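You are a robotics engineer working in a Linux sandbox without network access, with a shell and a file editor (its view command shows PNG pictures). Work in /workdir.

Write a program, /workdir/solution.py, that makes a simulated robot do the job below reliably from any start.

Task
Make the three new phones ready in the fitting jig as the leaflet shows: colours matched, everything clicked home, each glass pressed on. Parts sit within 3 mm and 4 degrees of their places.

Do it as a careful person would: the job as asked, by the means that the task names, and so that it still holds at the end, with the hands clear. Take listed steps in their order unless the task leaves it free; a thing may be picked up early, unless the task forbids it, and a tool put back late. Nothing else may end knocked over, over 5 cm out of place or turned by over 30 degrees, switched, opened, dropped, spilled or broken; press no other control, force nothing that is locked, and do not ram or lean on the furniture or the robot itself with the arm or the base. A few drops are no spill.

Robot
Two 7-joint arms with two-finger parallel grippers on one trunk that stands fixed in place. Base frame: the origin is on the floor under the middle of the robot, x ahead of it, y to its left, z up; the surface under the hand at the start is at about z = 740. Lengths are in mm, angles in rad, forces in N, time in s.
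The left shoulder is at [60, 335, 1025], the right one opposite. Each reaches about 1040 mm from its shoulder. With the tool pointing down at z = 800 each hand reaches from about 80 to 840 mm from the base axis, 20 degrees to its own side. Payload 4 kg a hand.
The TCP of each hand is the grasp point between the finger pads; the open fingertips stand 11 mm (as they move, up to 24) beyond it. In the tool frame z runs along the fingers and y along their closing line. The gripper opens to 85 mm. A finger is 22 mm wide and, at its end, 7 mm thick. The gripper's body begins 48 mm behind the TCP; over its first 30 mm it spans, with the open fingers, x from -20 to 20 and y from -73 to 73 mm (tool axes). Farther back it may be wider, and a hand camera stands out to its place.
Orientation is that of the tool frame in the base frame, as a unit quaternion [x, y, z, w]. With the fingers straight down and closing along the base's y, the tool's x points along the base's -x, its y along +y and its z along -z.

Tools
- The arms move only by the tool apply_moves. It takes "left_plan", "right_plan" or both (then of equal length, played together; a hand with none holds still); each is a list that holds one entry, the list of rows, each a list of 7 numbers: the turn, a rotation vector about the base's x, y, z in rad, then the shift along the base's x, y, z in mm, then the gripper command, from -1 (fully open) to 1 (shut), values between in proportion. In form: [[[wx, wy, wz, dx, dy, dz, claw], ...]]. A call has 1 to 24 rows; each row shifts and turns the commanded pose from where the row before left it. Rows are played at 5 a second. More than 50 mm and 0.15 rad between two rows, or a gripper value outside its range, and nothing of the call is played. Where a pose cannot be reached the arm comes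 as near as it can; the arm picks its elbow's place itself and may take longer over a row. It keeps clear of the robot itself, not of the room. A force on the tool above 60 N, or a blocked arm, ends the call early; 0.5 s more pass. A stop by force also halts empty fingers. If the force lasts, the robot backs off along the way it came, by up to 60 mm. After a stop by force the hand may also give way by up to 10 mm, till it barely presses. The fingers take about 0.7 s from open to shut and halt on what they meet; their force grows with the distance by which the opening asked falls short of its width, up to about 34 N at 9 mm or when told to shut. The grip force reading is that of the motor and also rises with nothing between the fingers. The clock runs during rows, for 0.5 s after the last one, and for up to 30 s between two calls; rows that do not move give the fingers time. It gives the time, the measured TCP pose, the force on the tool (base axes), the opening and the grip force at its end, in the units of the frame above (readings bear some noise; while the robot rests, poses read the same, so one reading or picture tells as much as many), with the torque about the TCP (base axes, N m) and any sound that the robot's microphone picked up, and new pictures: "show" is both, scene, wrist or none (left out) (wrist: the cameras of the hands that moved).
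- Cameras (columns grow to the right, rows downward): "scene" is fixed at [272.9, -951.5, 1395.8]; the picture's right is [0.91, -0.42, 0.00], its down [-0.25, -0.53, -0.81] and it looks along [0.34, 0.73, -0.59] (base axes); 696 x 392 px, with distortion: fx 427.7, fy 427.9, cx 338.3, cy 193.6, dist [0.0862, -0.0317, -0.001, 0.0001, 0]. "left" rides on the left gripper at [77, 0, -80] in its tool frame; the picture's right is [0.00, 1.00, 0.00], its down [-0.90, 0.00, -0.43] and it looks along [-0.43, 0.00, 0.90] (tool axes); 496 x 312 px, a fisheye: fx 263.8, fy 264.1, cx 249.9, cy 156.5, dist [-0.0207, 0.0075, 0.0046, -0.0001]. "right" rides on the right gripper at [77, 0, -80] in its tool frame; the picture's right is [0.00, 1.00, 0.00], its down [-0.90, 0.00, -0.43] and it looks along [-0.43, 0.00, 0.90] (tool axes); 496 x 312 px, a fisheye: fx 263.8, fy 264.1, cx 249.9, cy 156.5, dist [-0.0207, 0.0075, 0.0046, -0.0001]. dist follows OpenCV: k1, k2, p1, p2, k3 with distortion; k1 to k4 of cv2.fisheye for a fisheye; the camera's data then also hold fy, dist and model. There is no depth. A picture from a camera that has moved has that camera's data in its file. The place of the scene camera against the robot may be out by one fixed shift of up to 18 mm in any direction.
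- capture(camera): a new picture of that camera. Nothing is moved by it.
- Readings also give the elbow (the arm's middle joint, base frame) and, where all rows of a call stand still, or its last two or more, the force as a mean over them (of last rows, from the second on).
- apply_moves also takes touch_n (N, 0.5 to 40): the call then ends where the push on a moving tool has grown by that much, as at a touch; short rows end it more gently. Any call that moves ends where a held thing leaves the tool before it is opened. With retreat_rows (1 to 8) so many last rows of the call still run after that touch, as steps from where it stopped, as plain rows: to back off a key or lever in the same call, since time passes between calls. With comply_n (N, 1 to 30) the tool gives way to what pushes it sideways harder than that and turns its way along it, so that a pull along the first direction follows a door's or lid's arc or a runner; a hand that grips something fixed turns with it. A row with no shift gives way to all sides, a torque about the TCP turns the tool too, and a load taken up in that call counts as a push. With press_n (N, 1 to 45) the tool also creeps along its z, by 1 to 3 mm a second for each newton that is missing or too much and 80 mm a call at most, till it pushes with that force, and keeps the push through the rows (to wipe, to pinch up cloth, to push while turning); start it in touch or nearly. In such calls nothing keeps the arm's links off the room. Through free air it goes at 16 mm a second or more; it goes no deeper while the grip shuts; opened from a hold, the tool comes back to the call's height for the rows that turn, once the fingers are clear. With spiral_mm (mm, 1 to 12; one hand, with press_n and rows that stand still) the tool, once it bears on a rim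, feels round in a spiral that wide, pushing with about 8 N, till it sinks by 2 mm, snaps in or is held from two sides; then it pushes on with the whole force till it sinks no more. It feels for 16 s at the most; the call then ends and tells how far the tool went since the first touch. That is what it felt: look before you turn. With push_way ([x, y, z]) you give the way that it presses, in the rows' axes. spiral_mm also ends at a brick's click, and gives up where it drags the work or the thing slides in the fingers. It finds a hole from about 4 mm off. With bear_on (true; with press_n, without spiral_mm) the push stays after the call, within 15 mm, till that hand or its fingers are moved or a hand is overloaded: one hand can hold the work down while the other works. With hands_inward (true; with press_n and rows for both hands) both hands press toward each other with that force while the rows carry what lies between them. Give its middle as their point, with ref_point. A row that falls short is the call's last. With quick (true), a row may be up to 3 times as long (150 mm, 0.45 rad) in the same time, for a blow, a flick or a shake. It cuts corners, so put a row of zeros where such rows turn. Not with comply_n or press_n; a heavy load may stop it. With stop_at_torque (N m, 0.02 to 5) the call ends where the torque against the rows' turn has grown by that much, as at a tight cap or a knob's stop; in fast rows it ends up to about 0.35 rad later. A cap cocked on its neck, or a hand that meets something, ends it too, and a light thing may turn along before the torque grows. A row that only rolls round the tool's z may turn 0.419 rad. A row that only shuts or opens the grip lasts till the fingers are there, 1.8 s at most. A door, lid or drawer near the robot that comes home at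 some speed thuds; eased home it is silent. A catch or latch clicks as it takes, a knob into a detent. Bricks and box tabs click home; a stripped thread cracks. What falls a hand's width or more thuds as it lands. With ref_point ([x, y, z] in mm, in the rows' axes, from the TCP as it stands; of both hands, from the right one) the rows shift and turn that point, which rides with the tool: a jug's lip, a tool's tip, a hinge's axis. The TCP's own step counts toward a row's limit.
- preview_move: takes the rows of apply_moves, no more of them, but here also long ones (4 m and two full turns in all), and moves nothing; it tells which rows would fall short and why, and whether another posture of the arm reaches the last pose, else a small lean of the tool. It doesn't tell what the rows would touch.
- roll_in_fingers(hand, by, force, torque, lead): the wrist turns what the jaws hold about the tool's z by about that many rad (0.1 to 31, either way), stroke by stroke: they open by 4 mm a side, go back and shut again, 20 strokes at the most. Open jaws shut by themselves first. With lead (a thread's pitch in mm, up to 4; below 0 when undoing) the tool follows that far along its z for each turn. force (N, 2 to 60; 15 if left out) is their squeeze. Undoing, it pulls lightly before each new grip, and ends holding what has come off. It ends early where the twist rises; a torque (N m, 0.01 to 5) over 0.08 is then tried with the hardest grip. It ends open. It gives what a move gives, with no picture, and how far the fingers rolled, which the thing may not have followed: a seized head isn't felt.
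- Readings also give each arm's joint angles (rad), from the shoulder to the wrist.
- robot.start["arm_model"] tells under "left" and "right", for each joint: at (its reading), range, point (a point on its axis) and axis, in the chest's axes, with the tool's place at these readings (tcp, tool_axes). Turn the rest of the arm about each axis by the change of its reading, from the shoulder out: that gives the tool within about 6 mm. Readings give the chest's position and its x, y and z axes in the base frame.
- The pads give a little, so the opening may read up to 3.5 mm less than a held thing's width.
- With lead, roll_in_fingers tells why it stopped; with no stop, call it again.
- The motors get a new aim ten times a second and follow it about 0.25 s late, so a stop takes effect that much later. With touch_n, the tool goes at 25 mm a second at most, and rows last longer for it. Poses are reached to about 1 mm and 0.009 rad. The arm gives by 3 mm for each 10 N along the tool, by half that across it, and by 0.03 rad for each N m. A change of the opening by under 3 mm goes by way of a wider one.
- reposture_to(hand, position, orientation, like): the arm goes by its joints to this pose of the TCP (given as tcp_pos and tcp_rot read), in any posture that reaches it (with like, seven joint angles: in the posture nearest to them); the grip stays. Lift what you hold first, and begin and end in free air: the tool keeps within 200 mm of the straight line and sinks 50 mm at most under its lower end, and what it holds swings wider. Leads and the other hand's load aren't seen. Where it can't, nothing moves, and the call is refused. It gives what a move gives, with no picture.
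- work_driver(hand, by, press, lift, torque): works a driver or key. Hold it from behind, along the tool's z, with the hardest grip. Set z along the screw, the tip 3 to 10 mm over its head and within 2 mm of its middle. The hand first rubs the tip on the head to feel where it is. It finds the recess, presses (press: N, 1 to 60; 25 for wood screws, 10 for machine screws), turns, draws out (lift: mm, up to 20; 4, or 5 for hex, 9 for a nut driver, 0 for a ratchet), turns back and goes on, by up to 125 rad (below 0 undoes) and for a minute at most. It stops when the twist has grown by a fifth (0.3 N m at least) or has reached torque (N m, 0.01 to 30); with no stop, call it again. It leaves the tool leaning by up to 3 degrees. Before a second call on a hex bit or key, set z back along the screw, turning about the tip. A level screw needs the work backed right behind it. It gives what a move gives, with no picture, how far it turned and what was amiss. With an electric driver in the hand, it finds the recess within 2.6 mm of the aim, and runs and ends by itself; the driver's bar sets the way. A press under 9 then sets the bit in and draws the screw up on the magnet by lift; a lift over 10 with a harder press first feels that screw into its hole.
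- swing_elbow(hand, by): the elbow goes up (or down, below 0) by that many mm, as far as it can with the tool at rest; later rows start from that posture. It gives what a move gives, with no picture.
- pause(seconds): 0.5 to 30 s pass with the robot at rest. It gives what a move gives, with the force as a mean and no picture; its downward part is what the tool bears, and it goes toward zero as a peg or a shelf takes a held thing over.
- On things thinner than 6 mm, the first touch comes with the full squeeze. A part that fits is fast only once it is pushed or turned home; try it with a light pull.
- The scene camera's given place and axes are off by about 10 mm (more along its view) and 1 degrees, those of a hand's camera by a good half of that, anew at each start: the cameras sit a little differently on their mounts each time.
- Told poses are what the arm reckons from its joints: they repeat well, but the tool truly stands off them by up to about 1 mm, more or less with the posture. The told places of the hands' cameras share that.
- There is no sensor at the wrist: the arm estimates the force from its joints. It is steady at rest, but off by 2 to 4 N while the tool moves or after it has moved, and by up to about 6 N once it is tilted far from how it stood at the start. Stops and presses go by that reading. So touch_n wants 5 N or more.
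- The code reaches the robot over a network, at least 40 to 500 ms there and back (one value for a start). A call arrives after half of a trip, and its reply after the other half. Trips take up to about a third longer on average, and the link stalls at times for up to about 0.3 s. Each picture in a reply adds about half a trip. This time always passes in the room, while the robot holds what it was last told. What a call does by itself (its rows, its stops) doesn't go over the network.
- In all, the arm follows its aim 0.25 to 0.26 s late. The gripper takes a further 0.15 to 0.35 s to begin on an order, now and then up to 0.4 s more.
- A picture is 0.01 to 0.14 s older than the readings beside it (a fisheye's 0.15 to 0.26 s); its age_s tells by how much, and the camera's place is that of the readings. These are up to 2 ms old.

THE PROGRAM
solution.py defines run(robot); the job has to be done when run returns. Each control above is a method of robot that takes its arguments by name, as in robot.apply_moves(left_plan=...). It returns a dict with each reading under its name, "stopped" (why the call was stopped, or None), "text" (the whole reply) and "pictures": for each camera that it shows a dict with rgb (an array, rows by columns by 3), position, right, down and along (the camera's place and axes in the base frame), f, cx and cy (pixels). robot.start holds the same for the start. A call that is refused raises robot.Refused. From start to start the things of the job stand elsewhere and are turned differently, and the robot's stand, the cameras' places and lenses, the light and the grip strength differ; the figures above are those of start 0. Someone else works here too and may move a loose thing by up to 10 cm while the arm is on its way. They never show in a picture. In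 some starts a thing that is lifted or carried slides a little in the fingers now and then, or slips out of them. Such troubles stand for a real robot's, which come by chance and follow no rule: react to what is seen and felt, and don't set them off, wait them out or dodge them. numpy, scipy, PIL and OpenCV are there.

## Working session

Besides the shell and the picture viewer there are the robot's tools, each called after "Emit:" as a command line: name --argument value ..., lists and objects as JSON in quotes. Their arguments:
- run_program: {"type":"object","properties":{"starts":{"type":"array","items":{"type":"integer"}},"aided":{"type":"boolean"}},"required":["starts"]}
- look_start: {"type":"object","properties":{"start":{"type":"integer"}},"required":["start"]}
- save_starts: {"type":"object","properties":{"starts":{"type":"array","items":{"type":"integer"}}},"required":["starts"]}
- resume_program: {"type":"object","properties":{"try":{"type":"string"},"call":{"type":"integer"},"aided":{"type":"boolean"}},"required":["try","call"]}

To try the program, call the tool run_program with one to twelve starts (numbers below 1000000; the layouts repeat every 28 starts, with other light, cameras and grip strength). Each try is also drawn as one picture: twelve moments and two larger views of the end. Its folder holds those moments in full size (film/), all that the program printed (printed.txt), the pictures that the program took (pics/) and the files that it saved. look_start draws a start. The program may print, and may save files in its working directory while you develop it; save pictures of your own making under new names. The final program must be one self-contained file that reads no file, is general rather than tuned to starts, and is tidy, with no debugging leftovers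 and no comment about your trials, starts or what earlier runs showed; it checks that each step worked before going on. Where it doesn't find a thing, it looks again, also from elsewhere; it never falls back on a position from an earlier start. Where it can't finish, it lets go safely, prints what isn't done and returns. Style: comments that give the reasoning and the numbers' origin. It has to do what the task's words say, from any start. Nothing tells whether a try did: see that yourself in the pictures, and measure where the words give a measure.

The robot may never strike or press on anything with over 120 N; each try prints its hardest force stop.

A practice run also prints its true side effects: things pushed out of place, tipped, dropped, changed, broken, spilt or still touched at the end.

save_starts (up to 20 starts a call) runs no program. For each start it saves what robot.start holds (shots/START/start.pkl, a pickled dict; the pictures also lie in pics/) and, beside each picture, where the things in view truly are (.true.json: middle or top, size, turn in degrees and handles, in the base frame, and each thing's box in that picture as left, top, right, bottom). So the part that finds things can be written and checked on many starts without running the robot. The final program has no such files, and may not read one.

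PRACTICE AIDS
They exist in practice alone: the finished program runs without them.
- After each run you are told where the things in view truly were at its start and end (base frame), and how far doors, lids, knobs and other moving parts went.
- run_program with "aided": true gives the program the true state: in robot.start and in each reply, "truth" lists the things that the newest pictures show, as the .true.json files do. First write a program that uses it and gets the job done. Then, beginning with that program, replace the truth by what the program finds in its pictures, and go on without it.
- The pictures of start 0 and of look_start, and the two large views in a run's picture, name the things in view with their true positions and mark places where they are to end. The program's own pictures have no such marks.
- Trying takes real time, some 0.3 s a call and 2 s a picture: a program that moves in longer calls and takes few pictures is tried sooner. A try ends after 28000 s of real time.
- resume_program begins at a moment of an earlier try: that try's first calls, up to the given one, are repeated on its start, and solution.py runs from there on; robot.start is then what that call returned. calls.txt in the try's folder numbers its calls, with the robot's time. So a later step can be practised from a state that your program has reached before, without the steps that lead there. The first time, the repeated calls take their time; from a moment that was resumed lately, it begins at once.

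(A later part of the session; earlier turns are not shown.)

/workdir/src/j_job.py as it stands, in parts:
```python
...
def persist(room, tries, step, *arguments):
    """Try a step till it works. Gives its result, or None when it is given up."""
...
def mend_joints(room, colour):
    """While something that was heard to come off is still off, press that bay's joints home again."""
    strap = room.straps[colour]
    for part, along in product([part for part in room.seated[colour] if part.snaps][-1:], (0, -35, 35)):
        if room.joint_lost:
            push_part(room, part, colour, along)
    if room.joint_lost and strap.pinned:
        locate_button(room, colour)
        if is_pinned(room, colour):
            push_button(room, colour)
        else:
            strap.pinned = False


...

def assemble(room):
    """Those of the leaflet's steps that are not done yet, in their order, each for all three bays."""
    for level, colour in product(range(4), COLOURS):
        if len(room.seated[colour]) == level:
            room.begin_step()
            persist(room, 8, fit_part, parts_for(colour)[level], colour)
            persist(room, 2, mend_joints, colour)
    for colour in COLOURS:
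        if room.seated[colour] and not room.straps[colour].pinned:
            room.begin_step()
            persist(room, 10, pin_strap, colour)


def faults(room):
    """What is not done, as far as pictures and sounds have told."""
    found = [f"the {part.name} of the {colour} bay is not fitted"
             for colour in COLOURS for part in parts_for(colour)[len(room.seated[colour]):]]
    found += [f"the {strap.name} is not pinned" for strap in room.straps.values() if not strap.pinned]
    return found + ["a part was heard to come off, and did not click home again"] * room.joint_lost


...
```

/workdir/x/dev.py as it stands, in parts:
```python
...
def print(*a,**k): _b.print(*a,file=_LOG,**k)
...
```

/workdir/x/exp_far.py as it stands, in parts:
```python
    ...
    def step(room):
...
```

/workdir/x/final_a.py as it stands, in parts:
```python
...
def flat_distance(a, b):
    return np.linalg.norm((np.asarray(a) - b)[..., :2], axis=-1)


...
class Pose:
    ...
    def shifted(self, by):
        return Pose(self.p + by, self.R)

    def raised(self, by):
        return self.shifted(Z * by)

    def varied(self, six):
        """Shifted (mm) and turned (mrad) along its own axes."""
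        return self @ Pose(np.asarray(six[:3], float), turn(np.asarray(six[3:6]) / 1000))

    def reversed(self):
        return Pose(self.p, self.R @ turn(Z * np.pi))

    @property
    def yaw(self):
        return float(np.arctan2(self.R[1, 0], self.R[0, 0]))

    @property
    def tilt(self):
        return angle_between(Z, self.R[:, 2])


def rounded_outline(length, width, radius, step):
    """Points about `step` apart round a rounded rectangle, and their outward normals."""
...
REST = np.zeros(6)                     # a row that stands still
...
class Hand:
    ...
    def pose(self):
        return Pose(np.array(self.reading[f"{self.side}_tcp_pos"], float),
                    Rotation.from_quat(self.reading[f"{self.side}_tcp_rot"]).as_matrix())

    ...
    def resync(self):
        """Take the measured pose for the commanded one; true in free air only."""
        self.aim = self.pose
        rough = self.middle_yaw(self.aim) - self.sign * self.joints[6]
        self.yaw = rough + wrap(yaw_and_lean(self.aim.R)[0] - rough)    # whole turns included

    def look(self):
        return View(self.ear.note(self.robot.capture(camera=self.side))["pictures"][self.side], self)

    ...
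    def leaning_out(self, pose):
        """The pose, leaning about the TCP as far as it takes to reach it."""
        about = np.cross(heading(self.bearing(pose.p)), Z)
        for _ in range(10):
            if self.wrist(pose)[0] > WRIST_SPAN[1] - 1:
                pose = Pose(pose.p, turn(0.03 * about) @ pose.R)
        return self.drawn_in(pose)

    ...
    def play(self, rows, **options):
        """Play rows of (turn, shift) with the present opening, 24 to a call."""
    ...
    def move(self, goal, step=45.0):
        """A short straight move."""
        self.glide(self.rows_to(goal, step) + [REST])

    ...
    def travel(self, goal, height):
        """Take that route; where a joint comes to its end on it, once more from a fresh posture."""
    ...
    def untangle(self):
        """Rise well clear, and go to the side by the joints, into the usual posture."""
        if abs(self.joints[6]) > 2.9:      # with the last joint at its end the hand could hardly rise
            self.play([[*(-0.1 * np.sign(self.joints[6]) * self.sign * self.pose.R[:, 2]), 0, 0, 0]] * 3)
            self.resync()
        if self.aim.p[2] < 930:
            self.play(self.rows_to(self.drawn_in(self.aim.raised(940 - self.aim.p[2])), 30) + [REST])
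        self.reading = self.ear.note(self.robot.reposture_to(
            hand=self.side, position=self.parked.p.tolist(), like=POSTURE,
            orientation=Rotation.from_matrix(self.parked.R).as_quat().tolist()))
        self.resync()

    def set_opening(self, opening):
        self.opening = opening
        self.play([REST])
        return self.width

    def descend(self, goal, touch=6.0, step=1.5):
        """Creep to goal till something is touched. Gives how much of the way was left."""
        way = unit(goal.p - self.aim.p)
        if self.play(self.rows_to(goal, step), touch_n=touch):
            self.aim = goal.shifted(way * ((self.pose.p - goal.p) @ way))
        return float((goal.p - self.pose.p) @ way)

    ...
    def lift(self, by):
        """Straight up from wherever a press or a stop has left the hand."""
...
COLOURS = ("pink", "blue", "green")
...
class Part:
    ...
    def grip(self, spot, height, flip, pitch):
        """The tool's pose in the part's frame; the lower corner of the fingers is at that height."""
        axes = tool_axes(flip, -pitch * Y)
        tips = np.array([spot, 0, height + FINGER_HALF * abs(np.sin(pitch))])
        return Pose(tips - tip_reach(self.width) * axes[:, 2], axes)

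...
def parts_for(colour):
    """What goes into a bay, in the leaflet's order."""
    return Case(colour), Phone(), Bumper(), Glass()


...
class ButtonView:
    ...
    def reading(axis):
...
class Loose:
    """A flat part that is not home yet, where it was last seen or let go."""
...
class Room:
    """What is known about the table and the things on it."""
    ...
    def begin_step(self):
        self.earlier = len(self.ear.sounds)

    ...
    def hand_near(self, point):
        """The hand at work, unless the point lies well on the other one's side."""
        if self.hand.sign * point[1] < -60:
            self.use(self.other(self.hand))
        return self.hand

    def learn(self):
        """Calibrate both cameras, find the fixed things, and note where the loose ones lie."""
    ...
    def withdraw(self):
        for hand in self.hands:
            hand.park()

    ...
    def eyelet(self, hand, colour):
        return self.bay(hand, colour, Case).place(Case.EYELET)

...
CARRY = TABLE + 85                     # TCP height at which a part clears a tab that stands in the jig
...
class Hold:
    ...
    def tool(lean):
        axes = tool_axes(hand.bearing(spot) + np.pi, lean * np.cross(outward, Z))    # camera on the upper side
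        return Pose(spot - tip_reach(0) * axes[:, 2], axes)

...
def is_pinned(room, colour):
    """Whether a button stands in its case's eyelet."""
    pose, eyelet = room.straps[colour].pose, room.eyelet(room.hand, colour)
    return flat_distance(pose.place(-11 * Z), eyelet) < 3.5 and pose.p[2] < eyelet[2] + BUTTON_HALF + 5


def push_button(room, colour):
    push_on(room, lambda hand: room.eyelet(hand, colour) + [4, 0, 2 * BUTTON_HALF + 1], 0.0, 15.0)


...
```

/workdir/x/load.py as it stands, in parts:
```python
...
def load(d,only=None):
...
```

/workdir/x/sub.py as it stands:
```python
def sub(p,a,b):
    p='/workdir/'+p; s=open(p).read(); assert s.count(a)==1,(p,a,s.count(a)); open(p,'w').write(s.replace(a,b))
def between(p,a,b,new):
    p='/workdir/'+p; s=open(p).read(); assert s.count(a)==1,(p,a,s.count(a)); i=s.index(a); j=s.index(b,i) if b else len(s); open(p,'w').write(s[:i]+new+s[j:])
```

View /workdir/v/m.png

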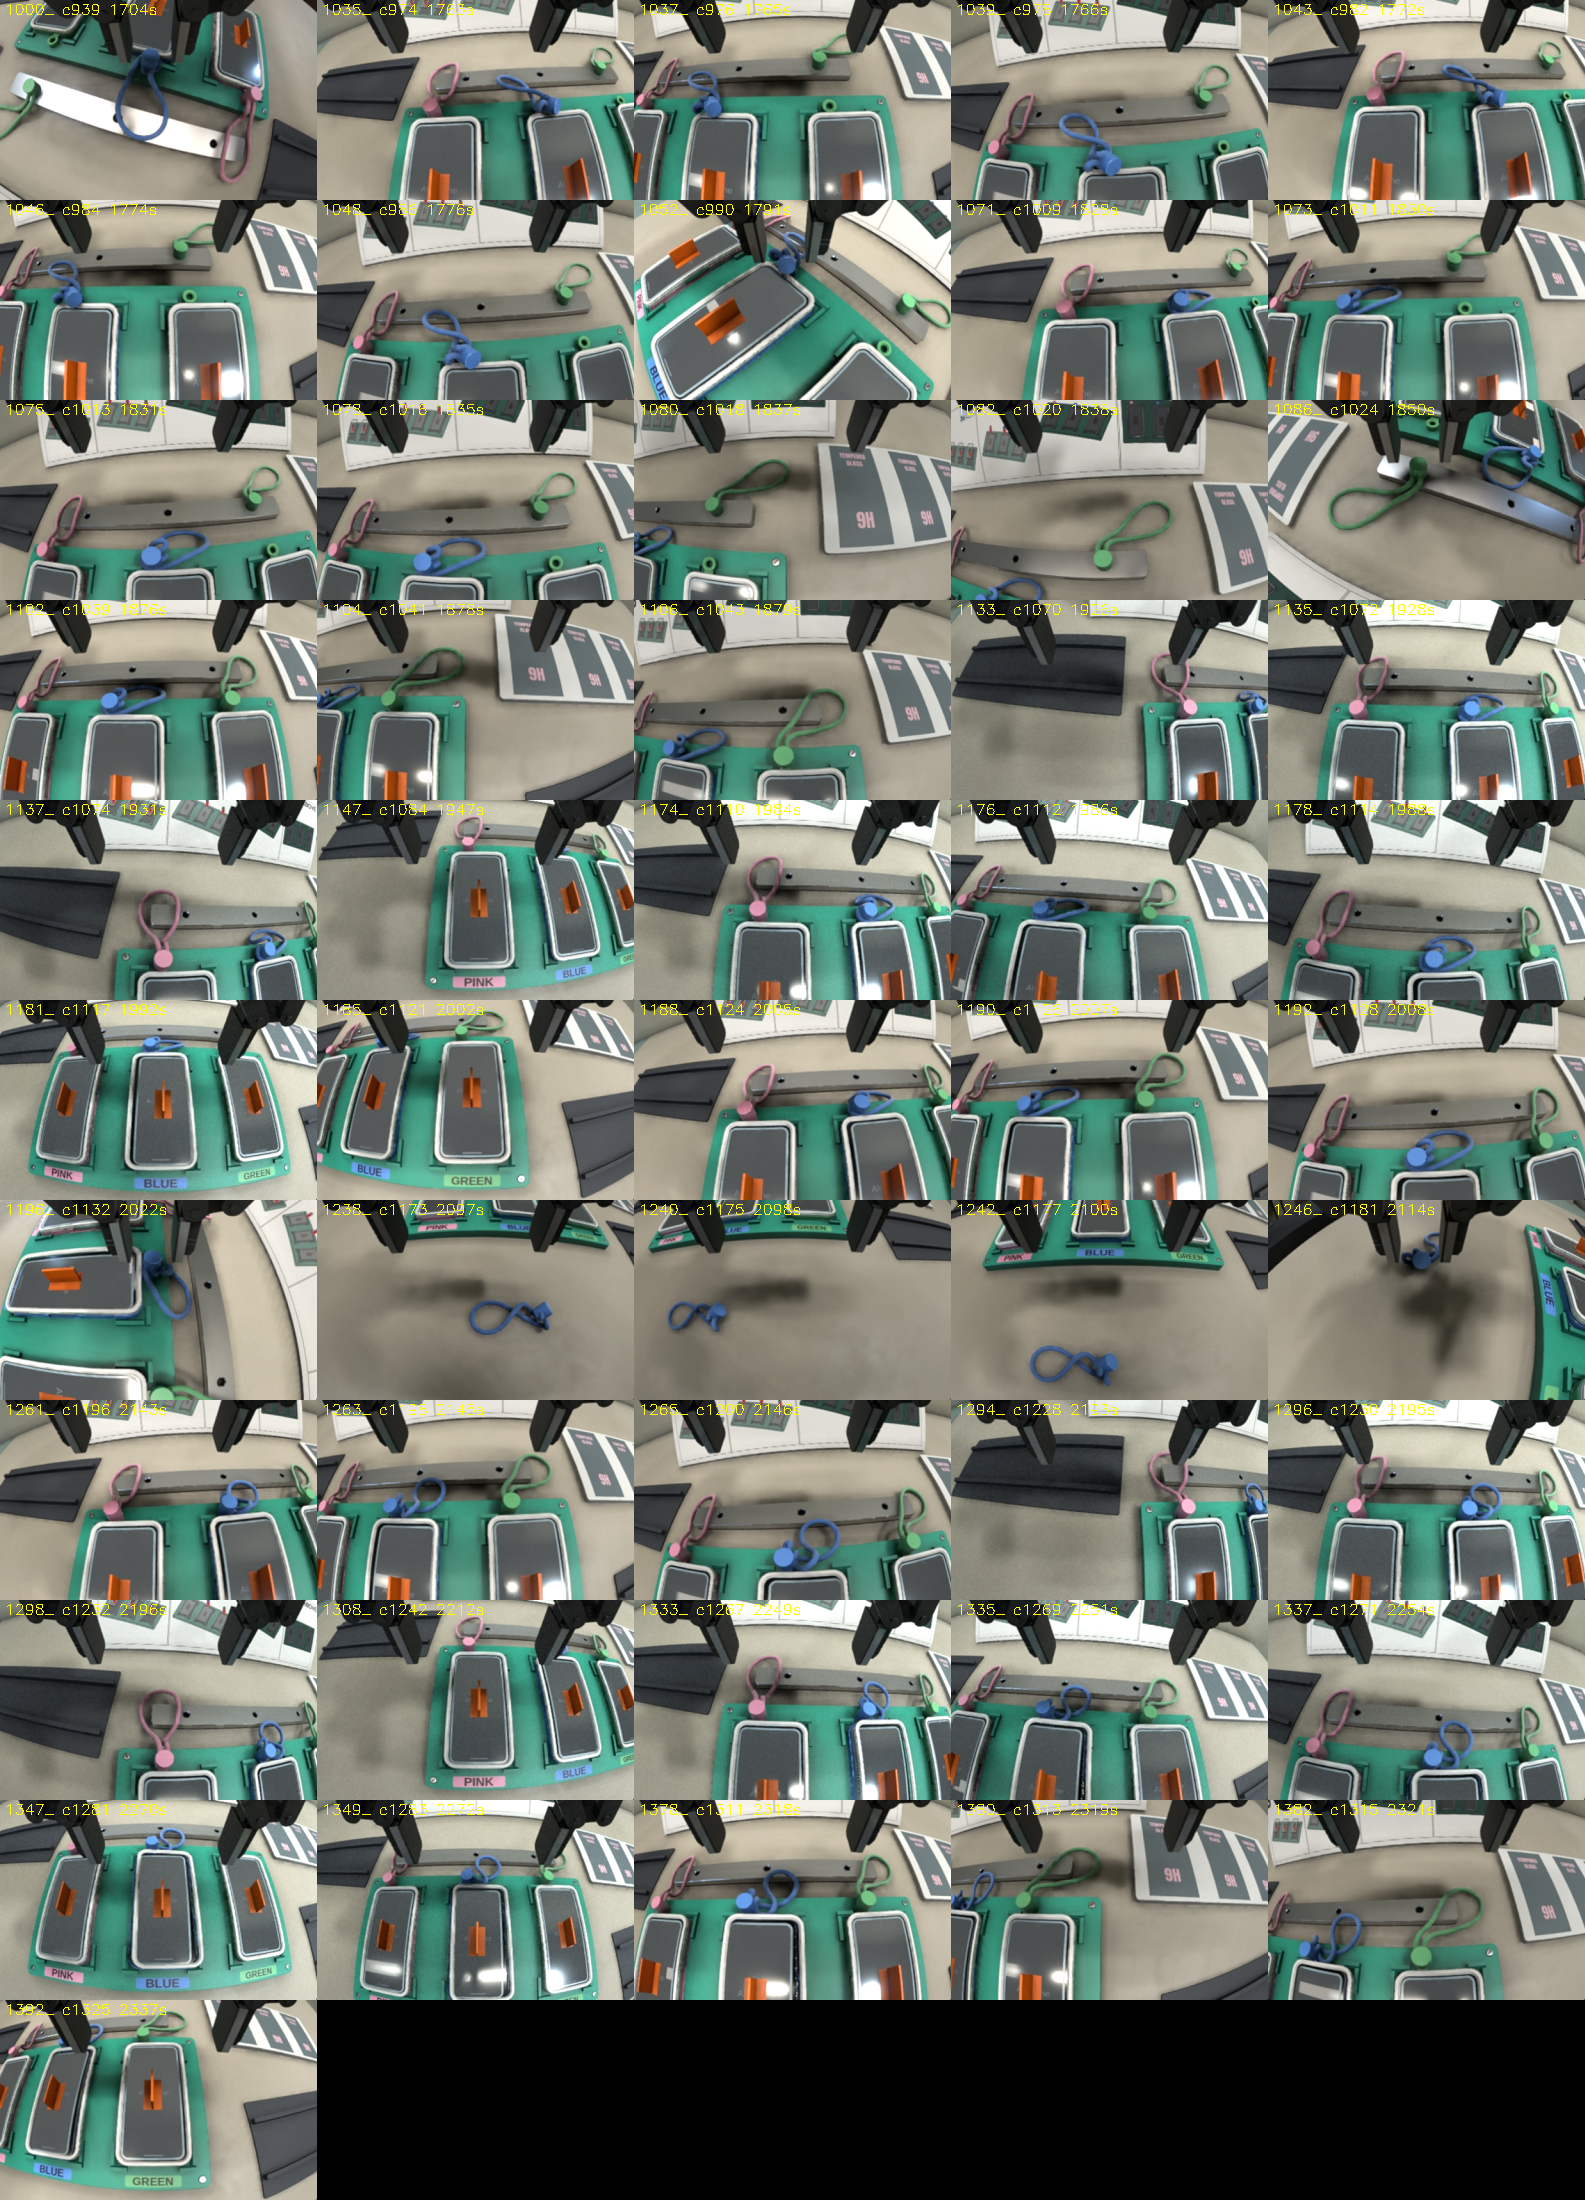

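```bash
cd /workdir && cat > t40.py <<'EOF'
import glob,json,sys,numpy as np,cv2
d=sys.argv[1]; P=np.array(eval(sys.argv[2]),float); ims=[]
for n in sys.argv[3:]:
    f=glob.glob(f'{d}/pics/{n}_*.png')[0]; j=json.load(open(f[:-3]+'json'))
    R=np.array([j['right'],j['down'],j['along']]); q=R@(P-j['position']); r=np.hypot(*q[:2]); th=np.arctan2(r,q[2])
    c=q[:2]/r*th*j['f']+[j['cx'],j['cy']]; im=cv2.imread(f); im=np.clip(im*(125/np.median(im)),0,255).astype(np.uint8)
    s=2.2;h=85; M=np.array([[-s,0,s*(h+c[0])],[0,-s,s*(h+c[1])]]); o=cv2.warpAffine(im,M,(int(2*h*s),)*2,flags=cv2.INTER_CUBIC)
    cv2.putText(o,n,(4,16),0,0.6,(0,255,255),2); ims.append(o)
cols=4; h,w=ims[0].shape[:2]; M=np.zeros(((len(ims)+cols-1)//cols*h,cols*w,3),np.uint8)
for k,i in enumerate(ims): M[k//cols*h:k//cols*h+h,k%cols*w:k%cols*w+w]=i
cv2.imwrite('v/m.png',M)
EOF
python3 t40.py runs/033_start1012 "(680,-10,762)" 988 996 1000 1039 1048 1052 1075 1102 1135 1178 1192 1265; sed -n '935,1130p' runs/033_start1012/calls.txt | awk '{printf "%s:%s%s ",$1,$2,($4=="capture"?"c":"")}'
```

```text
935:1692.8c 936:1697.2 937:1702.6 938:1703.8 939:1703.9c 940:1705.2 941:1707.4 942:1708.8 943:1709.8 944:1714.0 945:1715.0 946:1716.4 947:1720.3 948:1721.3 949:1722.5 950:1723.5 951:1727.0 952:1728.0 953:1729.0 954:1730.1 955:1733.4 956:1734.4 957:1735.4 958:1736.4 959:1739.5 960:1740.5 961:1741.5 962:1742.5 963:1745.7 964:1746.8 965:1747.9 966:1748.9 967:1752.4 968:1754.0 969:1755.5 970:1757.9 971:1759.3 972:1760.6 973:1763.2 974:1763.3c 975:1764.9 976:1765.0c 977:1766.3 978:1766.4c 979:1770.1 980:1771.0 981:1772.2 982:1772.3c 983:1774.0 984:1774.1c 985:1775.4 986:1775.5c 987:1779.8 988:1785.3 989:1790.5 990:1790.6c 991:1791.8 992:1793.8 993:1795.2 994:1796.2 995:1801.7 996:1805.7 997:1807.3 998:1808.3 999:1809.3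 1000:1812.8 1001:1813.8 1002:1814.8 1003:1815.8 1004:1819.9 1005:1821.3 1006:1822.7 1007:1824.1 1008:1827.7 1009:1827.9c 1010:1829.5 1011:1829.6c 1012:1830.9 1013:1831.0c 1014:1834.3 1015:1835.3 1016:1835.4c 1017:1837.0 1018:1837.2c 1019:1838.4 1020:1838.5c 1021:1843.0 1022:1848.4 1023:1849.6 1024:1849.7c 1025:1850.9 1026:1853.2 1027:1854.4 1028:1855.4 1029:1857.0 1030:1858.0 1031:1859.0 1032:1863.1 1033:1864.8 1034:1866.2 1035:1868.0 1036:1869.4 1037:1870.8 1038:1876.3 1039:1876.4c 1040:1877.8 1041:1878.0c 1042:1879.2 1043:1879.3c 1044:1883.0 1045:1885.6 1046:1886.6 1047:1888.4 1048:1890.5 1049:1891.9 1050:1893.3 1051:1894.2 1052:1896.2 1053:1897.2 1054:1899.0 1055:1900.6 1056:1902.0 1057:1903.1 1058:1904.5 1059:1905.4 1060:1907.2 1061:1908.2 1062:1910.0 1063:1911.6 1064:1913.0 1065:1914.2 1066:1915.6 1067:1920.6 1068:1922.2 1069:1926.0 1070:1926.1c 1071:1928.4 1072:1928.5c 1073:1930.5 1074:1930.6c 1075:1935.3 1076:1936.9 1077:1938.0 1078:1939.8 1079:1941.4 1080:1942.8 1081:1944.4 1082:1946.0 1083:1947.2 1084:1947.3c 1085:1949.1 1086:1951.1 1087:1952.1 1088:1953.9 1089:1956.2 1090:1957.1 1091:1958.5 1092:1959.4 1093:1961.0 1094:1962.0 1095:1963.8 1096:1966.2 1097:1967.6 1098:1968.8 1099:1970.2 1100:1971.0 1101:1972.9 1102:1973.9 1103:1975.7 1104:1977.3 1105:1978.7 1106:1979.8 1107:1981.4 1108:1982.8 1109:1984.2 1110:1984.3c 1111:1986.0 1112:1986.1c 1113:1987.4 1114:1987.5c 1115:1990.5 1116:1991.9 1117:1992.0c 1118:1997.0 1119:1998.4 1120:2001.8 1121:2001.9c 1122:2003.1 1123:2005.0 1124:2005.2c 1125:2006.8 1126:2006.9c 1127:2008.2 1128:2008.3c 1129:2012.7 1130:2018.1 
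```

View /workdir/v/m.png

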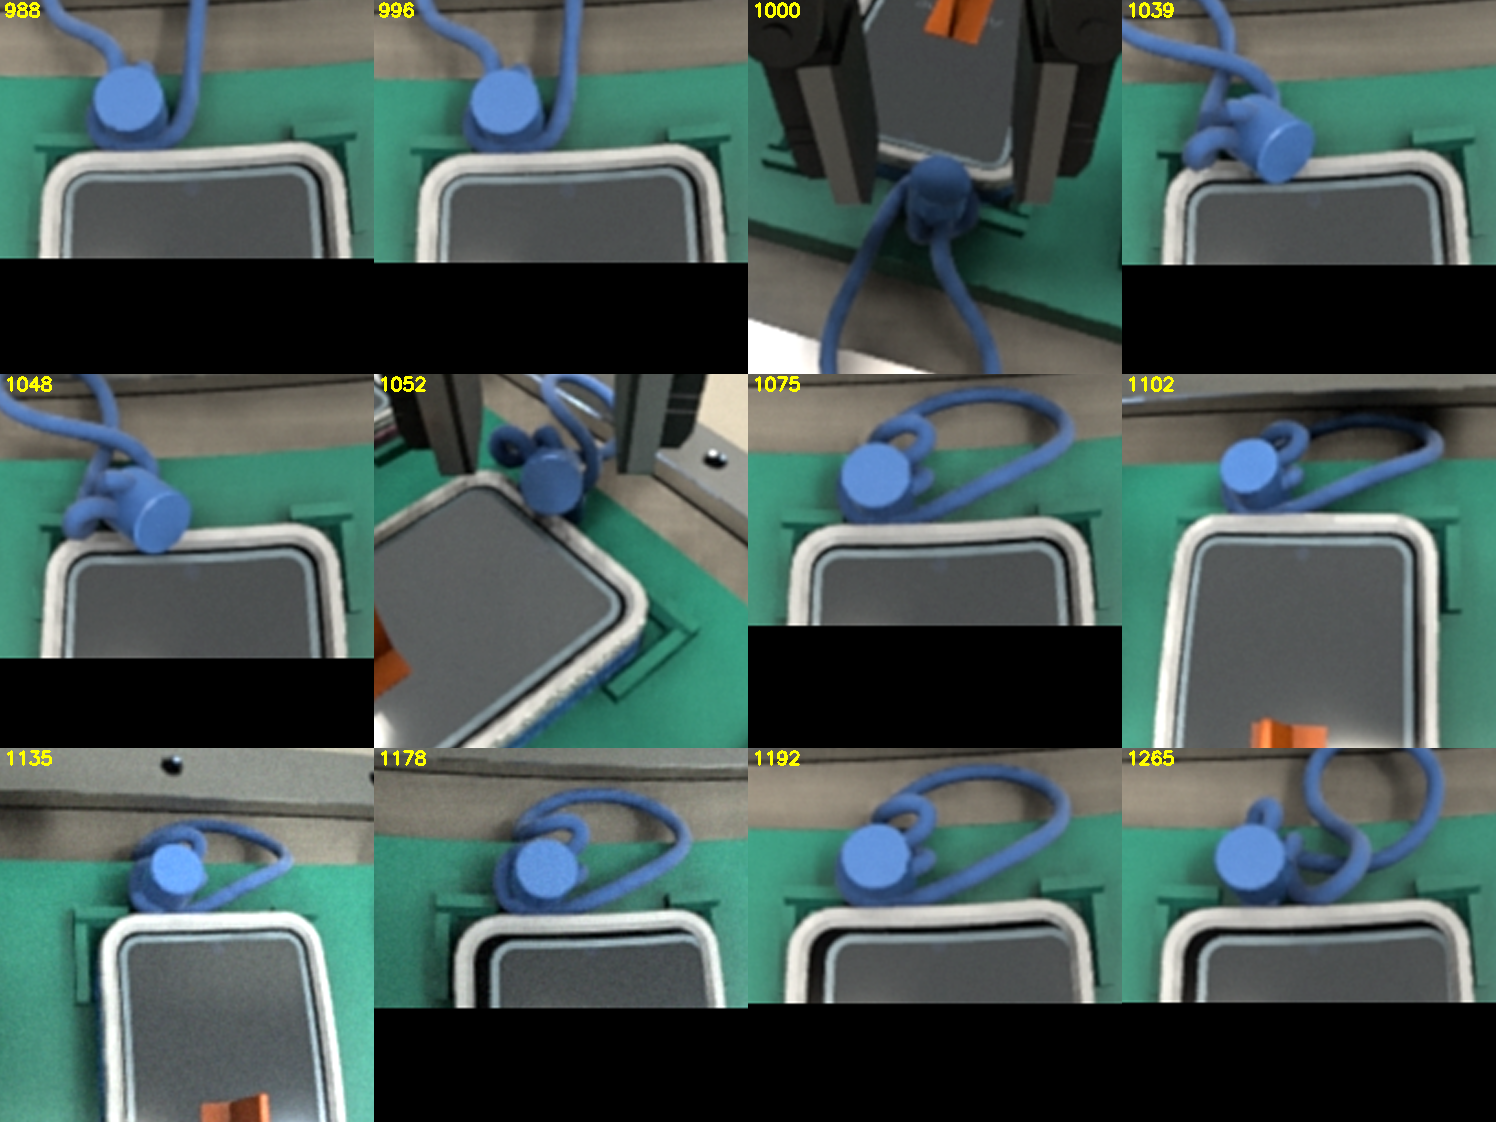

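```bash
cd /workdir && cp -r src x/src_final_a && python3 - <<'EOF'
exec(open('x/sub.py').read())
E,H,I,J,G='src/e_parts.py','src/h_flat.py','src/i_straps.py','src/j_job.py','src/g_room.py'
between(G,"""    @property
    def heard(self):""","""    @property
    def joint_lost""","""    @property
    def heard(self):
        \"\"\"The sounds of the present step.\"\"\"
        return self.ear.sounds[self.earlier:]

    @property
    def clicked(self):
        return self.heard[-1:] == ["snap"]

""")
sub(J,"""        if is_pinned(room, colour):
            push_button(room, colour)
        else:
            strap.pinned = False
""","""        # Only a rough test, as a cord wound round its foot makes a button look taller.
        strap.pinned = flat_distance(strap.pose.p, room.eyelet(room.hand, colour)) < 6 and strap.pose.tilt < 0.5
        if strap.pinned:
            push_button(room, colour)


def refit_bumper(room, colour):
    \"\"\"Take up a bumper that has come off and lies too far askew to be pushed home, and fit it anew.\"\"\"
    seated = room.seated[colour]
    bumper, *glass = seated[2:]
    del seated[2:]
    room.loose.append(Loose(bumper, room.bay(room.hand, colour, bumper)))
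    room.begin_step()
    if persist(room, 8, fit_part, bumper, colour):
        seated += glass                # that sticks to the phone, and has stayed where it was
""")
between(J,"def assemble(room):","def faults(room):",'''def take_step(room, colour, tries, step, *arguments):
    """One of the leaflet's steps in one bay. What is heard to come off in it is put back at once."""
    room.begin_step()
    persist(room, tries, step, *arguments, colour)
    if "pop" in room.heard:
        for bay in sorted(COLOURS, key=lambda other: other != colour):
            persist(room, 2, mend_joints, bay)
        if room.joint_lost and len(room.seated[colour]) > 2:
            refit_bumper(room, colour)


def assemble(room):
    """Those of the leaflet's steps that are not done yet, in their order, each for all three bays."""
    for level, colour in product(range(4), COLOURS):
        if len(room.seated[colour]) == level:
            take_step(room, colour, 8, fit_part, parts_for(colour)[level])
    for colour in COLOURS:
        if room.seated[colour] and not room.straps[colour].pinned:
            take_step(room, colour, 10, pin_strap)


''')
EOF
grep -n "\.heard" src/*.py x/dev.py x/trace.py
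cat > x/exp_mend.py <<'EOF'
def _tb_(room,colour,tag):
    h=room.hand; b=room.bay(h,colour,Bumper); v=h.look()
    print('   TRUTH',tag,'p%d'%v.n,' | '.join(f"{t['name'].split()[-1]} {np.round(np.array(t['centre'])-b.p,1)} y{t['yaw']:.0f} t{t['tilt']}" for t in v.truth or [] if flat_distance(t['centre'],b.p)<45),'joints',room.ear.joints,'t',h.reading['time'])
def _job(robot):
    room=Room(robot); room.learn()
    cords=np.concatenate([s.cord for s in room.straps.values()])
    colour=max(COLOURS,key=lambda c:min(flat_distance(cords,room.bay(room.hand,c,Case).p+dx*X).min() for dx in(-50,0,50)))
    k=COLOURS.index(colour); print('colour',colour)
    for part in parts_for(colour): take_step(room,colour,3,fit_part,part)
    ALL=[(1,-4),(2.5,2.5),(0,0),(-5,7),(-3,0),(0,-2.5)]
    k=int(abs(room.hand.jig.p[1])+room.loose[0].pose.p[0])%3
    for dx,dy in (ALL*2)[2*k:2*k+3]:
        if len(room.seated[colour])<4 or room.hand.reading['time']>560: break
        def pry(room,colour):
            bumper=room.seated[colour][2]; hand=room.hand_near(room.bay(room.hand,colour,bumper).p)
            goal=room.bay(hand,colour,bumper); tool=goal@bumper.grip(0,2.5,0,0)
            hand.set_opening(76); hand.travel(hand.leaning_out(tool.raised(15)),CARRY); hand.move(tool.raised(8)); hand.descend(tool); hand.set_opening(50)
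            for n in range(14):
                hand.play([[0,0,0.015,0,0,0],REST])
                if 'pop' in room.heard: break
            print('   pry',(dx,dy),'steps',n,room.heard,hand.force,hand.reading[hand.side+'_torque'])
            hand.resync()
            if 'pop' in room.heard:
                hand.move(tool.raised(6)); t=tool.shifted(np.array([dx,dy,0.])); hand.move(t.raised(6)); hand.descend(t.raised(2.5),touch=5)
            else: hand.move(tool)
            hand.set_opening(76); hand.lift(45); _tb_(room,colour,'pried')
        take_step(room,colour,1,pry); _tb_(room,colour,'mended')
    room.withdraw()
_run=_job
EOF
python3 build.py x/dev.py x/trace.py x/exp_mend.py; python3 -c "import ast;ast.parse(open('solution.py').read())"
```

```text
src/g_room.py:87:        return self.heard[-1:] == ["snap"]
src/j_job.py:109:    if "pop" in room.heard:
```

Emit:
run_program --starts '[63,1017,1010]' --aided true

```text
start 63: the program ran to its end; ended at 419 s after 275 calls; force stops 0; side effects: none; picture: runs/034_start63/film.png
truly, at the start (base frame, mm): compact case middle [554.0, 143.0, 743.0], turned -88.0 degrees; screen glass middle [720.0, -280.0, 757.0], turned -91.0 degrees; compact case middle [534.0, 357.0, 743.0], turned -80.0 degrees; screen glass middle [728.0, -391.0, 757.0], turned 7.0 degrees; compact case middle [494.0, 247.0, 743.0], turned -80.0 degrees; screen glass middle [714.0, -507.0, 754.0], turned -106.0 degrees; compact phone middle [714.0, 357.0, 755.0], turned -92.0 degrees; front bumper middle [395.0, -215.0, 754.0], turned -70.0 degrees; strap button middle [431.0, -12.0, 750.0], turned -107.0 degrees; compact phone middle [711.0, 269.0, 755.0], turned -92.0 degrees; front bumper middle [427.0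, -300.0, 754.0], turned -70.0 degrees; strap button middle [663.0, -183.0, 754.0], turned -35.0 degrees; compact phone middle [709.0, 181.0, 755.0], turned -92.0 degrees; front bumper middle [458.0, -384.0, 754.0], turned -70.0 degrees; strap button middle [380.0, 60.0, 750.0], turned -5.0 degrees; bumper rest middle [427.0, -300.0, 745.0], turned -70.0 degrees
truly, at the end (base frame, mm): compact case middle [580.0, 35.0, 755.0], turned -90.0 degrees; screen glass middle [573.0, 36.0, 771.0], turned 90.0 degrees; compact case middle [534.0, 357.0, 743.0], turned -80.0 degrees; screen glass middle [728.0, -391.0, 757.0], turned 7.0 degrees; compact case middle [494.0, 247.0, 743.0], turned -80.0 degrees; screen glass middle [714.0, -507.0, 754.0], turned -106.0 degrees; compact phone middle [714.0, 357.0, 755.0], turned -92.0 degrees; front bumper middle [573.0, 35.0, 762.0], turned -90.0 degrees; strap button middle [431.0, -12.0, 750.0], turned -107.0 degrees; compact phone middle [711.0, 269.0, 755.0], turned -92.0 degrees; front bumper middle [427.0, -300.0, 754.0], turned -70.0 degrees; strap button middle [663.0, -183.0, 754.0], turned -35.0 degrees; compact phone middle [573.0, 35.0, 758.0], turned -90.0 degrees; front bumper middle [458.0, -384.0, 754.0], turned -70.0 degrees; strap button middle [380.0, 60.0, 750.0], turned -5.0 degrees; bumper rest middle [427.0, -300.0, 745.0], turned -70.0 degrees

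start 1017: the program ran to its end; ended at 383 s after 250 calls; force stops 0; side effects: none; picture: runs/034_start1017/film.png
truly, at the start (base frame, mm): compact case middle [554.0, 193.0, 743.0], turned -88.0 degrees; screen glass middle [700.0, -190.0, 758.0], turned -163.0 degrees; compact case middle [492.0, 375.0, 743.0], turned -91.0 degrees; screen glass middle [708.0, -478.0, 749.0], turned 90.0 degrees; compact case middle [562.0, 280.0, 743.0], turned -87.0 degrees; screen glass middle [730.0, -342.0, 757.0], turned 86.0 degrees; compact phone middle [710.0, 413.0, 755.0], turned -89.0 degrees; front bumper middle [501.0, -254.0, 754.0], turned -110.0 degrees; strap button middle [421.0, -148.0, 750.0], turned 21.0 degrees; compact phone middle [712.0, 325.0, 755.0], turned -89.0 degrees; front bumper middle [470.0, -339.0, 754.0], turned -110.0 degrees; strap button middle [452.0, 45.0, 750.0], turned -160.0 degrees; compact phone middle [713.0, 237.0, 755.0], turned -89.0 degrees; front bumper middle [440.0, -424.0, 754.0], turned -110.0 degrees; strap button middle [416.0, 150.0, 750.0], turned 15.0 degrees; hand strap middle [492.0, 16.0, 754.0]
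truly, at the end (base frame, mm): compact case middle [554.0, 193.0, 743.0], turned -88.0 degrees; screen glass middle [571.0, -115.0, 771.0], turned -90.0 degrees; compact case middle [492.0, 375.0, 743.0], turned -91.0 degrees; screen glass middle [708.0, -478.0, 749.0], turned 90.0 degrees; compact case middle [579.0, -115.0, 755.0], turned -90.0 degrees; screen glass middle [730.0, -342.0, 757.0], turned 86.0 degrees; compact phone middle [710.0, 413.0, 755.0], turned -89.0 degrees; front bumper middle [571.0, -115.0, 762.0], turned -90.0 degrees; strap button middle [421.0, -148.0, 750.0], turned 21.0 degrees; compact phone middle [712.0, 325.0, 755.0], turned -89.0 degrees; front bumper middle [470.0, -339.0, 754.0], turned -110.0 degrees; strap button middle [452.0, 45.0, 750.0], turned -160.0 degrees; compact phone middle [571.0, -115.0, 758.0], turned -90.0 degrees; front bumper middle [440.0, -424.0, 754.0], turned -110.0 degrees; strap button middle [416.0, 150.0, 750.0], turned 15.0 degrees; bumper rest middle [470.0, -339.0, 745.0], turned -110.0 degrees

start 1010: the program ran to its end; ended at 327 s after 210 calls; force stops 0; side effects: none; picture: runs/034_start1010/film.png
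truly, at the start (base frame, mm): compact case middle [554.0, 193.0, 743.0], turned -88.0 degrees; screen glass middle [710.0, -250.0, 757.0], turned -88.0 degrees; compact case middle [549.0, 406.0, 743.0], turned -73.0 degrees; screen glass middle [767.0, -465.0, 755.0], turned 137.0 degrees; compact case middle [522.0, 295.0, 743.0], turned -86.0 degrees; screen glass middle [608.0, -522.0, 749.0], turned -71.0 degrees; compact phone middle [712.0, 373.0, 755.0], turned -90.0 degrees; front bumper middle [564.0, -232.0, 754.0], turned -90.0 degrees; strap button middle [454.0, 113.0, 750.0], turned 71.0 degrees; compact phone middle [712.0, 285.0, 755.0], turned -90.0 degrees; front bumper middle [564.0, -322.0, 754.0], turned -90.0 degrees; strap button middle [670.0, -128.0, 750.0], turned -49.0 degrees; compact phone middle [712.0, 197.0, 755.0], turned -90.0 degrees; front bumper middle [564.0, -412.0, 754.0], turned -90.0 degrees; strap button middle [667.0, 127.0, 750.0], turned 37.0 degrees; strap holder middle [694.0, -15.0, 745.0], turned -90.0 degrees
truly, at the end (base frame, mm): compact case middle [554.0, 193.0, 743.0], turned -88.0 degrees; screen glass middle [571.0, -15.0, 771.0], turned 90.0 degrees; compact case middle [579.0, -15.0, 755.0], turned -90.0 degrees; screen glass middle [767.0, -465.0, 755.0], turned 137.0 degrees; compact case middle [522.0, 295.0, 743.0], turned -86.0 degrees; screen glass middle [608.0, -522.0, 749.0], turned -71.0 degrees; compact phone middle [712.0, 373.0, 755.0], turned -90.0 degrees; front bumper middle [572.0, -15.0, 762.0], turned 90.0 degrees; strap button middle [454.0, 113.0, 750.0], turned 71.0 degrees; compact phone middle [712.0, 285.0, 755.0], turned -90.0 degrees; front bumper middle [564.0, -322.0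, 754.0], turned -90.0 degrees; strap button middle [670.0, -128.0, 750.0], turned -49.0 degrees; compact phone middle [572.0, -15.0, 758.0], turned -90.0 degrees; front bumper middle [564.0, -412.0, 754.0], turned -90.0 degrees; strap button middle [667.0, 127.0, 750.0], turned 37.0 degrees; bumper rest middle [564.0, -322.0, 745.0], turned -90.0 degrees
```

```bash
cd /workdir; ls runs | tail -5; grep -E "colour|pry|TRUTH|Setback|== bumper|CRASH|pop|snap" runs/034_start*/log.txt | cut -c1-220 | head -80
```

```text
033_start1017
033_start1018
034_start1010
034_start1017
034_start63
runs/034_start1010/log.txt:colour blue
runs/034_start1010/log.txt:      >> l t 164.8 [572.  -15.2 774.1] ['heard: snap']
runs/034_start1010/log.txt:== bumper -> blue t=169.2 pic 34
runs/034_start1010/log.txt:      >> r t 203.4 [572.3 -13.8 777. ] ['heard: snap', 'TOUCH']
runs/034_start1010/log.txt:      >> r t 264.3 [572.2 -14.4 779.7] ['heard: pop']
runs/034_start1010/log.txt:   pry (-3, 0) steps 1 ['pop'] [1.9 3.2 0.6] [-0.11, 0.15, -0.28]
runs/034_start1010/log.txt:      >> r t 265.5 [571.4 -15.5 784.6] ['heard: snap']
runs/034_start1010/log.txt:   TRUTH pried p44 glass [-4.8 -0.3 15. ] y90 t2 | case [ 2.2 -0.3 -1. ] y-90 t2 | bumper [-4.8 -0.3  5. ] y91 t2 | phone [-4.8 -0.3  1. ] y-90 t2 joints 2 t 270.3
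runs/034_start1010/log.txt:   TRUTH mended p45 glass [-4.8 -0.3 15. ] y90 t2 | case [ 2.2 -0.3 -1. ] y-90 t2 | bumper [-4.8 -0.3  5. ] y91 t2 | phone [-4.8 -0.3  1. ] y-90 t2 joints 2 t 270.3
runs/034_start1010/log.txt:      >> r t 289.5 [573.8 -20.3 780.3] ['heard: pop']
runs/034_start1010/log.txt:   pry (0, -2.5) steps 11 ['pop'] [-0.4 -7.1  5.3] [-0.23, -0.19, -0.34]
runs/034_start1010/log.txt:      >> r t 290.7 [569.4 -14.1 781.4] ['heard: snap']
runs/034_start1010/log.txt:Setback: the right hand fell short of its goal.
runs/034_start1010/log.txt:   TRUTH mended p46 glass [ 2.2  4.7 15. ] y89 t5 | case [ 9.2  5.7 -1. ] y-91 t5 | bumper [2.2 4.7 5. ] y90 t5 | phone [2.2 5.7 1. ] y-90 t5 joints 2 t 294.1
runs/034_start1010/log.txt:      >> r t 304.6 [571.9 -14.4 780.4] ['heard: pop, pop']
runs/034_start1010/log.txt:   pry (1, -4) steps 2 ['pop', 'pop'] [-0.9  3.6  0.7] [-0.11, 0.02, -0.57]
runs/034_start1010/log.txt:   TRUTH pried p47 glass [ 0.2 -1.3 14. ] y90 t0 | case [ 8.2 -1.3 -4. ] y-90 t0 | bumper [ 0.2 -1.3  4. ] y90 t0 | phone [ 1.2 -1.3  0. ] y-90 t0 joints 0 t 311.1
runs/034_start1010/log.txt:      >> r t 318.8 [571.5 -14.9 784.5] ['heard: snap, snap']
runs/034_start1010/log.txt:   TRUTH mended p48 glass [-0.8 -0.3 12. ] y90 t0 | case [ 7.2 -0.3 -4. ] y-90 t0 | bumper [ 0.2 -0.3  3. ] y90 t0 | phone [ 0.2 -0.3 -1. ] y-90 t0 joints 2 t 321.6
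runs/034_start1017/log.txt:colour green
runs/034_start1017/log.txt:      >> l t 171.7 [ 573.2 -114.9  773.5] ['heard: snap']
runs/034_start1017/log.txt:== bumper -> green t=176.6 pic 34
runs/034_start1017/log.txt:      >> r t 204.2 [ 574.2 -114.3  775.8] ['heard: snap', 'TOUCH']
runs/034_start1017/log.txt:   pry (0, 0) steps 13 [] [-1.3  0.1  1.6] [0.02, -0.2, 0.17]
runs/034_start1017/log.txt:Setback: the right hand fell short of its goal.
runs/034_start1017/log.txt:   TRUTH mended p44 glass [-1.1  0.2 12. ] y-90 t0 | case [ 5.9  0.2 -4. ] y-90 t0 | bumper [-1.1  0.2  3. ] y-90 t0 | phone [-1.1  0.2 -1. ] y-90 t0 joints 2 t 282.1
runs/034_start1017/log.txt:      >> r t 293.2 [ 574.9 -119.5  783.5] ['heard: pop', 'stopped in row 2 (right hand): the held thing left the tool; the commanded pose is now the measured one']
runs/034_start1017/log.txt:   pry (-5, 7) steps 3 ['pop'] [-1.6 -2.9 -0.1] [0.09, -0.46, 0.04]
runs/034_start1017/log.txt:Setback: the right hand fell short of its goal.
runs/034_start1017/log.txt:      >> r t 304.3 [ 572.  -115.1  785. ] ['heard: snap', 'TOUCH']
runs/034_start1017/log.txt:   TRUTH mended p45 glass [-1.1  0.2 12. ] y-90 t0 | case [ 6.9  0.2 -4. ] y-90 t0 | bumper [-1.1  0.2  3. ] y-90 t0 | phone [-1.1  0.2 -1. ] y-90 t0 joints 2 t 308.7
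runs/034_start1017/log.txt:      >> r t 317.6 [ 572.3 -114.6  780.1] ['heard: pop']
runs/034_start1017/log.txt:   pry (-3, 0) steps 1 ['pop'] [ 0.  -2.6 -2.1] [0.49, -0.06, -0.18]
runs/034_start1017/log.txt:   TRUTH pried p46 glass [-1.1 -0.8 12. ] y-89 t0 | case [ 5.9  0.2 -4. ] y-89 t0 | bumper [-4.1  0.2  4. ] y-90 t1 | phone [-1.1  0.2 -1. ] y-89 t0 joints 1 t 323.2
runs/034_start1017/log.txt:== bumper -> green t=352.6 pic 47
runs/034_start1017/log.txt:      >> r t 373.5 [ 577.2 -114.5  776.8] ['heard: snap']
runs/034_start1017/log.txt:   TRUTH mended p52 glass [-1.1  0.2 12. ] y-90 t0 | case [ 6.9  0.2 -4. ] y-90 t0 | bumper [-1.1  0.2  3. ] y-90 t0 | phone [-1.1  0.2 -1. ] y-90 t0 joints 2 t 377.4
runs/034_start63/log.txt:colour pink
runs/034_start63/log.txt:      >> l t 173.9 [570.4  34.6 774.6] ['heard: snap']
runs/034_start63/log.txt:== bumper -> pink t=178.7 pic 34
runs/034_start63/log.txt:      >> l t 202.6 [571.5  34.9 775. ] ['heard: snap', 'TOUCH']
runs/034_start63/log.txt:   pry (0, 0) steps 13 [] [1.8 2.4 6.1] [-0.12, 0.04, -0.18]
runs/034_start63/log.txt:   TRUTH pried p44 case [ 7.3 -1.1 -4. ] y-90 t0 | glass [-0.7 -1.1 12. ] y90 t0 | bumper [-0.7 -1.1  3. ] y-90 t0 | phone [-0.7 -1.1 -1. ] y-90 t0 joints 2 t 290.5
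runs/034_start63/log.txt:   TRUTH mended p45 case [ 7.3 -1.1 -4. ] y-90 t0 | glass [-0.7 -1.1 12. ] y90 t0 | bumper [-0.7 -1.1  3. ] y-90 t0 | phone [-0.7 -1.1 -1. ] y-90 t0 joints 2 t 290.5
runs/034_start63/log.txt:   pry (-5, 7) steps 13 [] [3.2 2.4 6.4] [-0.08, 0.41, -0.13]
runs/034_start63/log.txt:   TRUTH pried p46 case [ 7.3 -1.1 -4. ] y-90 t0 | glass [-0.7 -1.1 12. ] y90 t0 | bumper [-0.7 -1.1  3. ] y-90 t0 | phone [-0.7 -1.1 -1. ] y-90 t0 joints 2 t 317.0
runs/034_start63/log.txt:   TRUTH mended p47 case [ 7.3 -1.1 -4. ] y-90 t0 | glass [-0.7 -1.1 12. ] y90 t0 | bumper [-0.7 -1.1  3. ] y-90 t0 | phone [-0.7 -1.1 -1. ] y-90 t0 joints 2 t 317.0
runs/034_start63/log.txt:      >> r t 324.8 [572.5  35.1 779.2] ['heard: pop']
runs/034_start63/log.txt:   pry (-3, 0) steps 0 ['pop'] [ 1.5 -0.7  1.2] [0.02, 0.14, -0.12]
runs/034_start63/log.txt:   TRUTH pried p48 case [ 6.3 -1.1 -4. ] y-90 t0 | glass [-0.7 -1.1 12. ] y91 t0 | bumper [-3.7 -1.1  4. ] y-90 t1 | phone [-0.7 -1.1 -1. ] y-90 t0 joints 1 t 330.6
runs/034_start63/log.txt:== bumper -> pink t=360.8 pic 49
runs/034_start63/log.txt:Setback: the bumper did not click home.
runs/034_start63/log.txt:== bumper -> pink t=389.7 pic 54
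runs/034_start63/log.txt:      >> r t 410.3 [573.7  35.9 777.4] ['heard: snap', 'TOUCH']
runs/034_start63/log.txt:   TRUTH mended p59 case [ 8.3 -1.1 -4. ] y-90 t0 | glass [ 1.3 -0.1 12. ] y90 t0 | bumper [ 1.3 -1.1  3. ] y-90 t0 | phone [ 1.3 -1.1 -1. ] y-90 t0 joints 2 t 412.9
```

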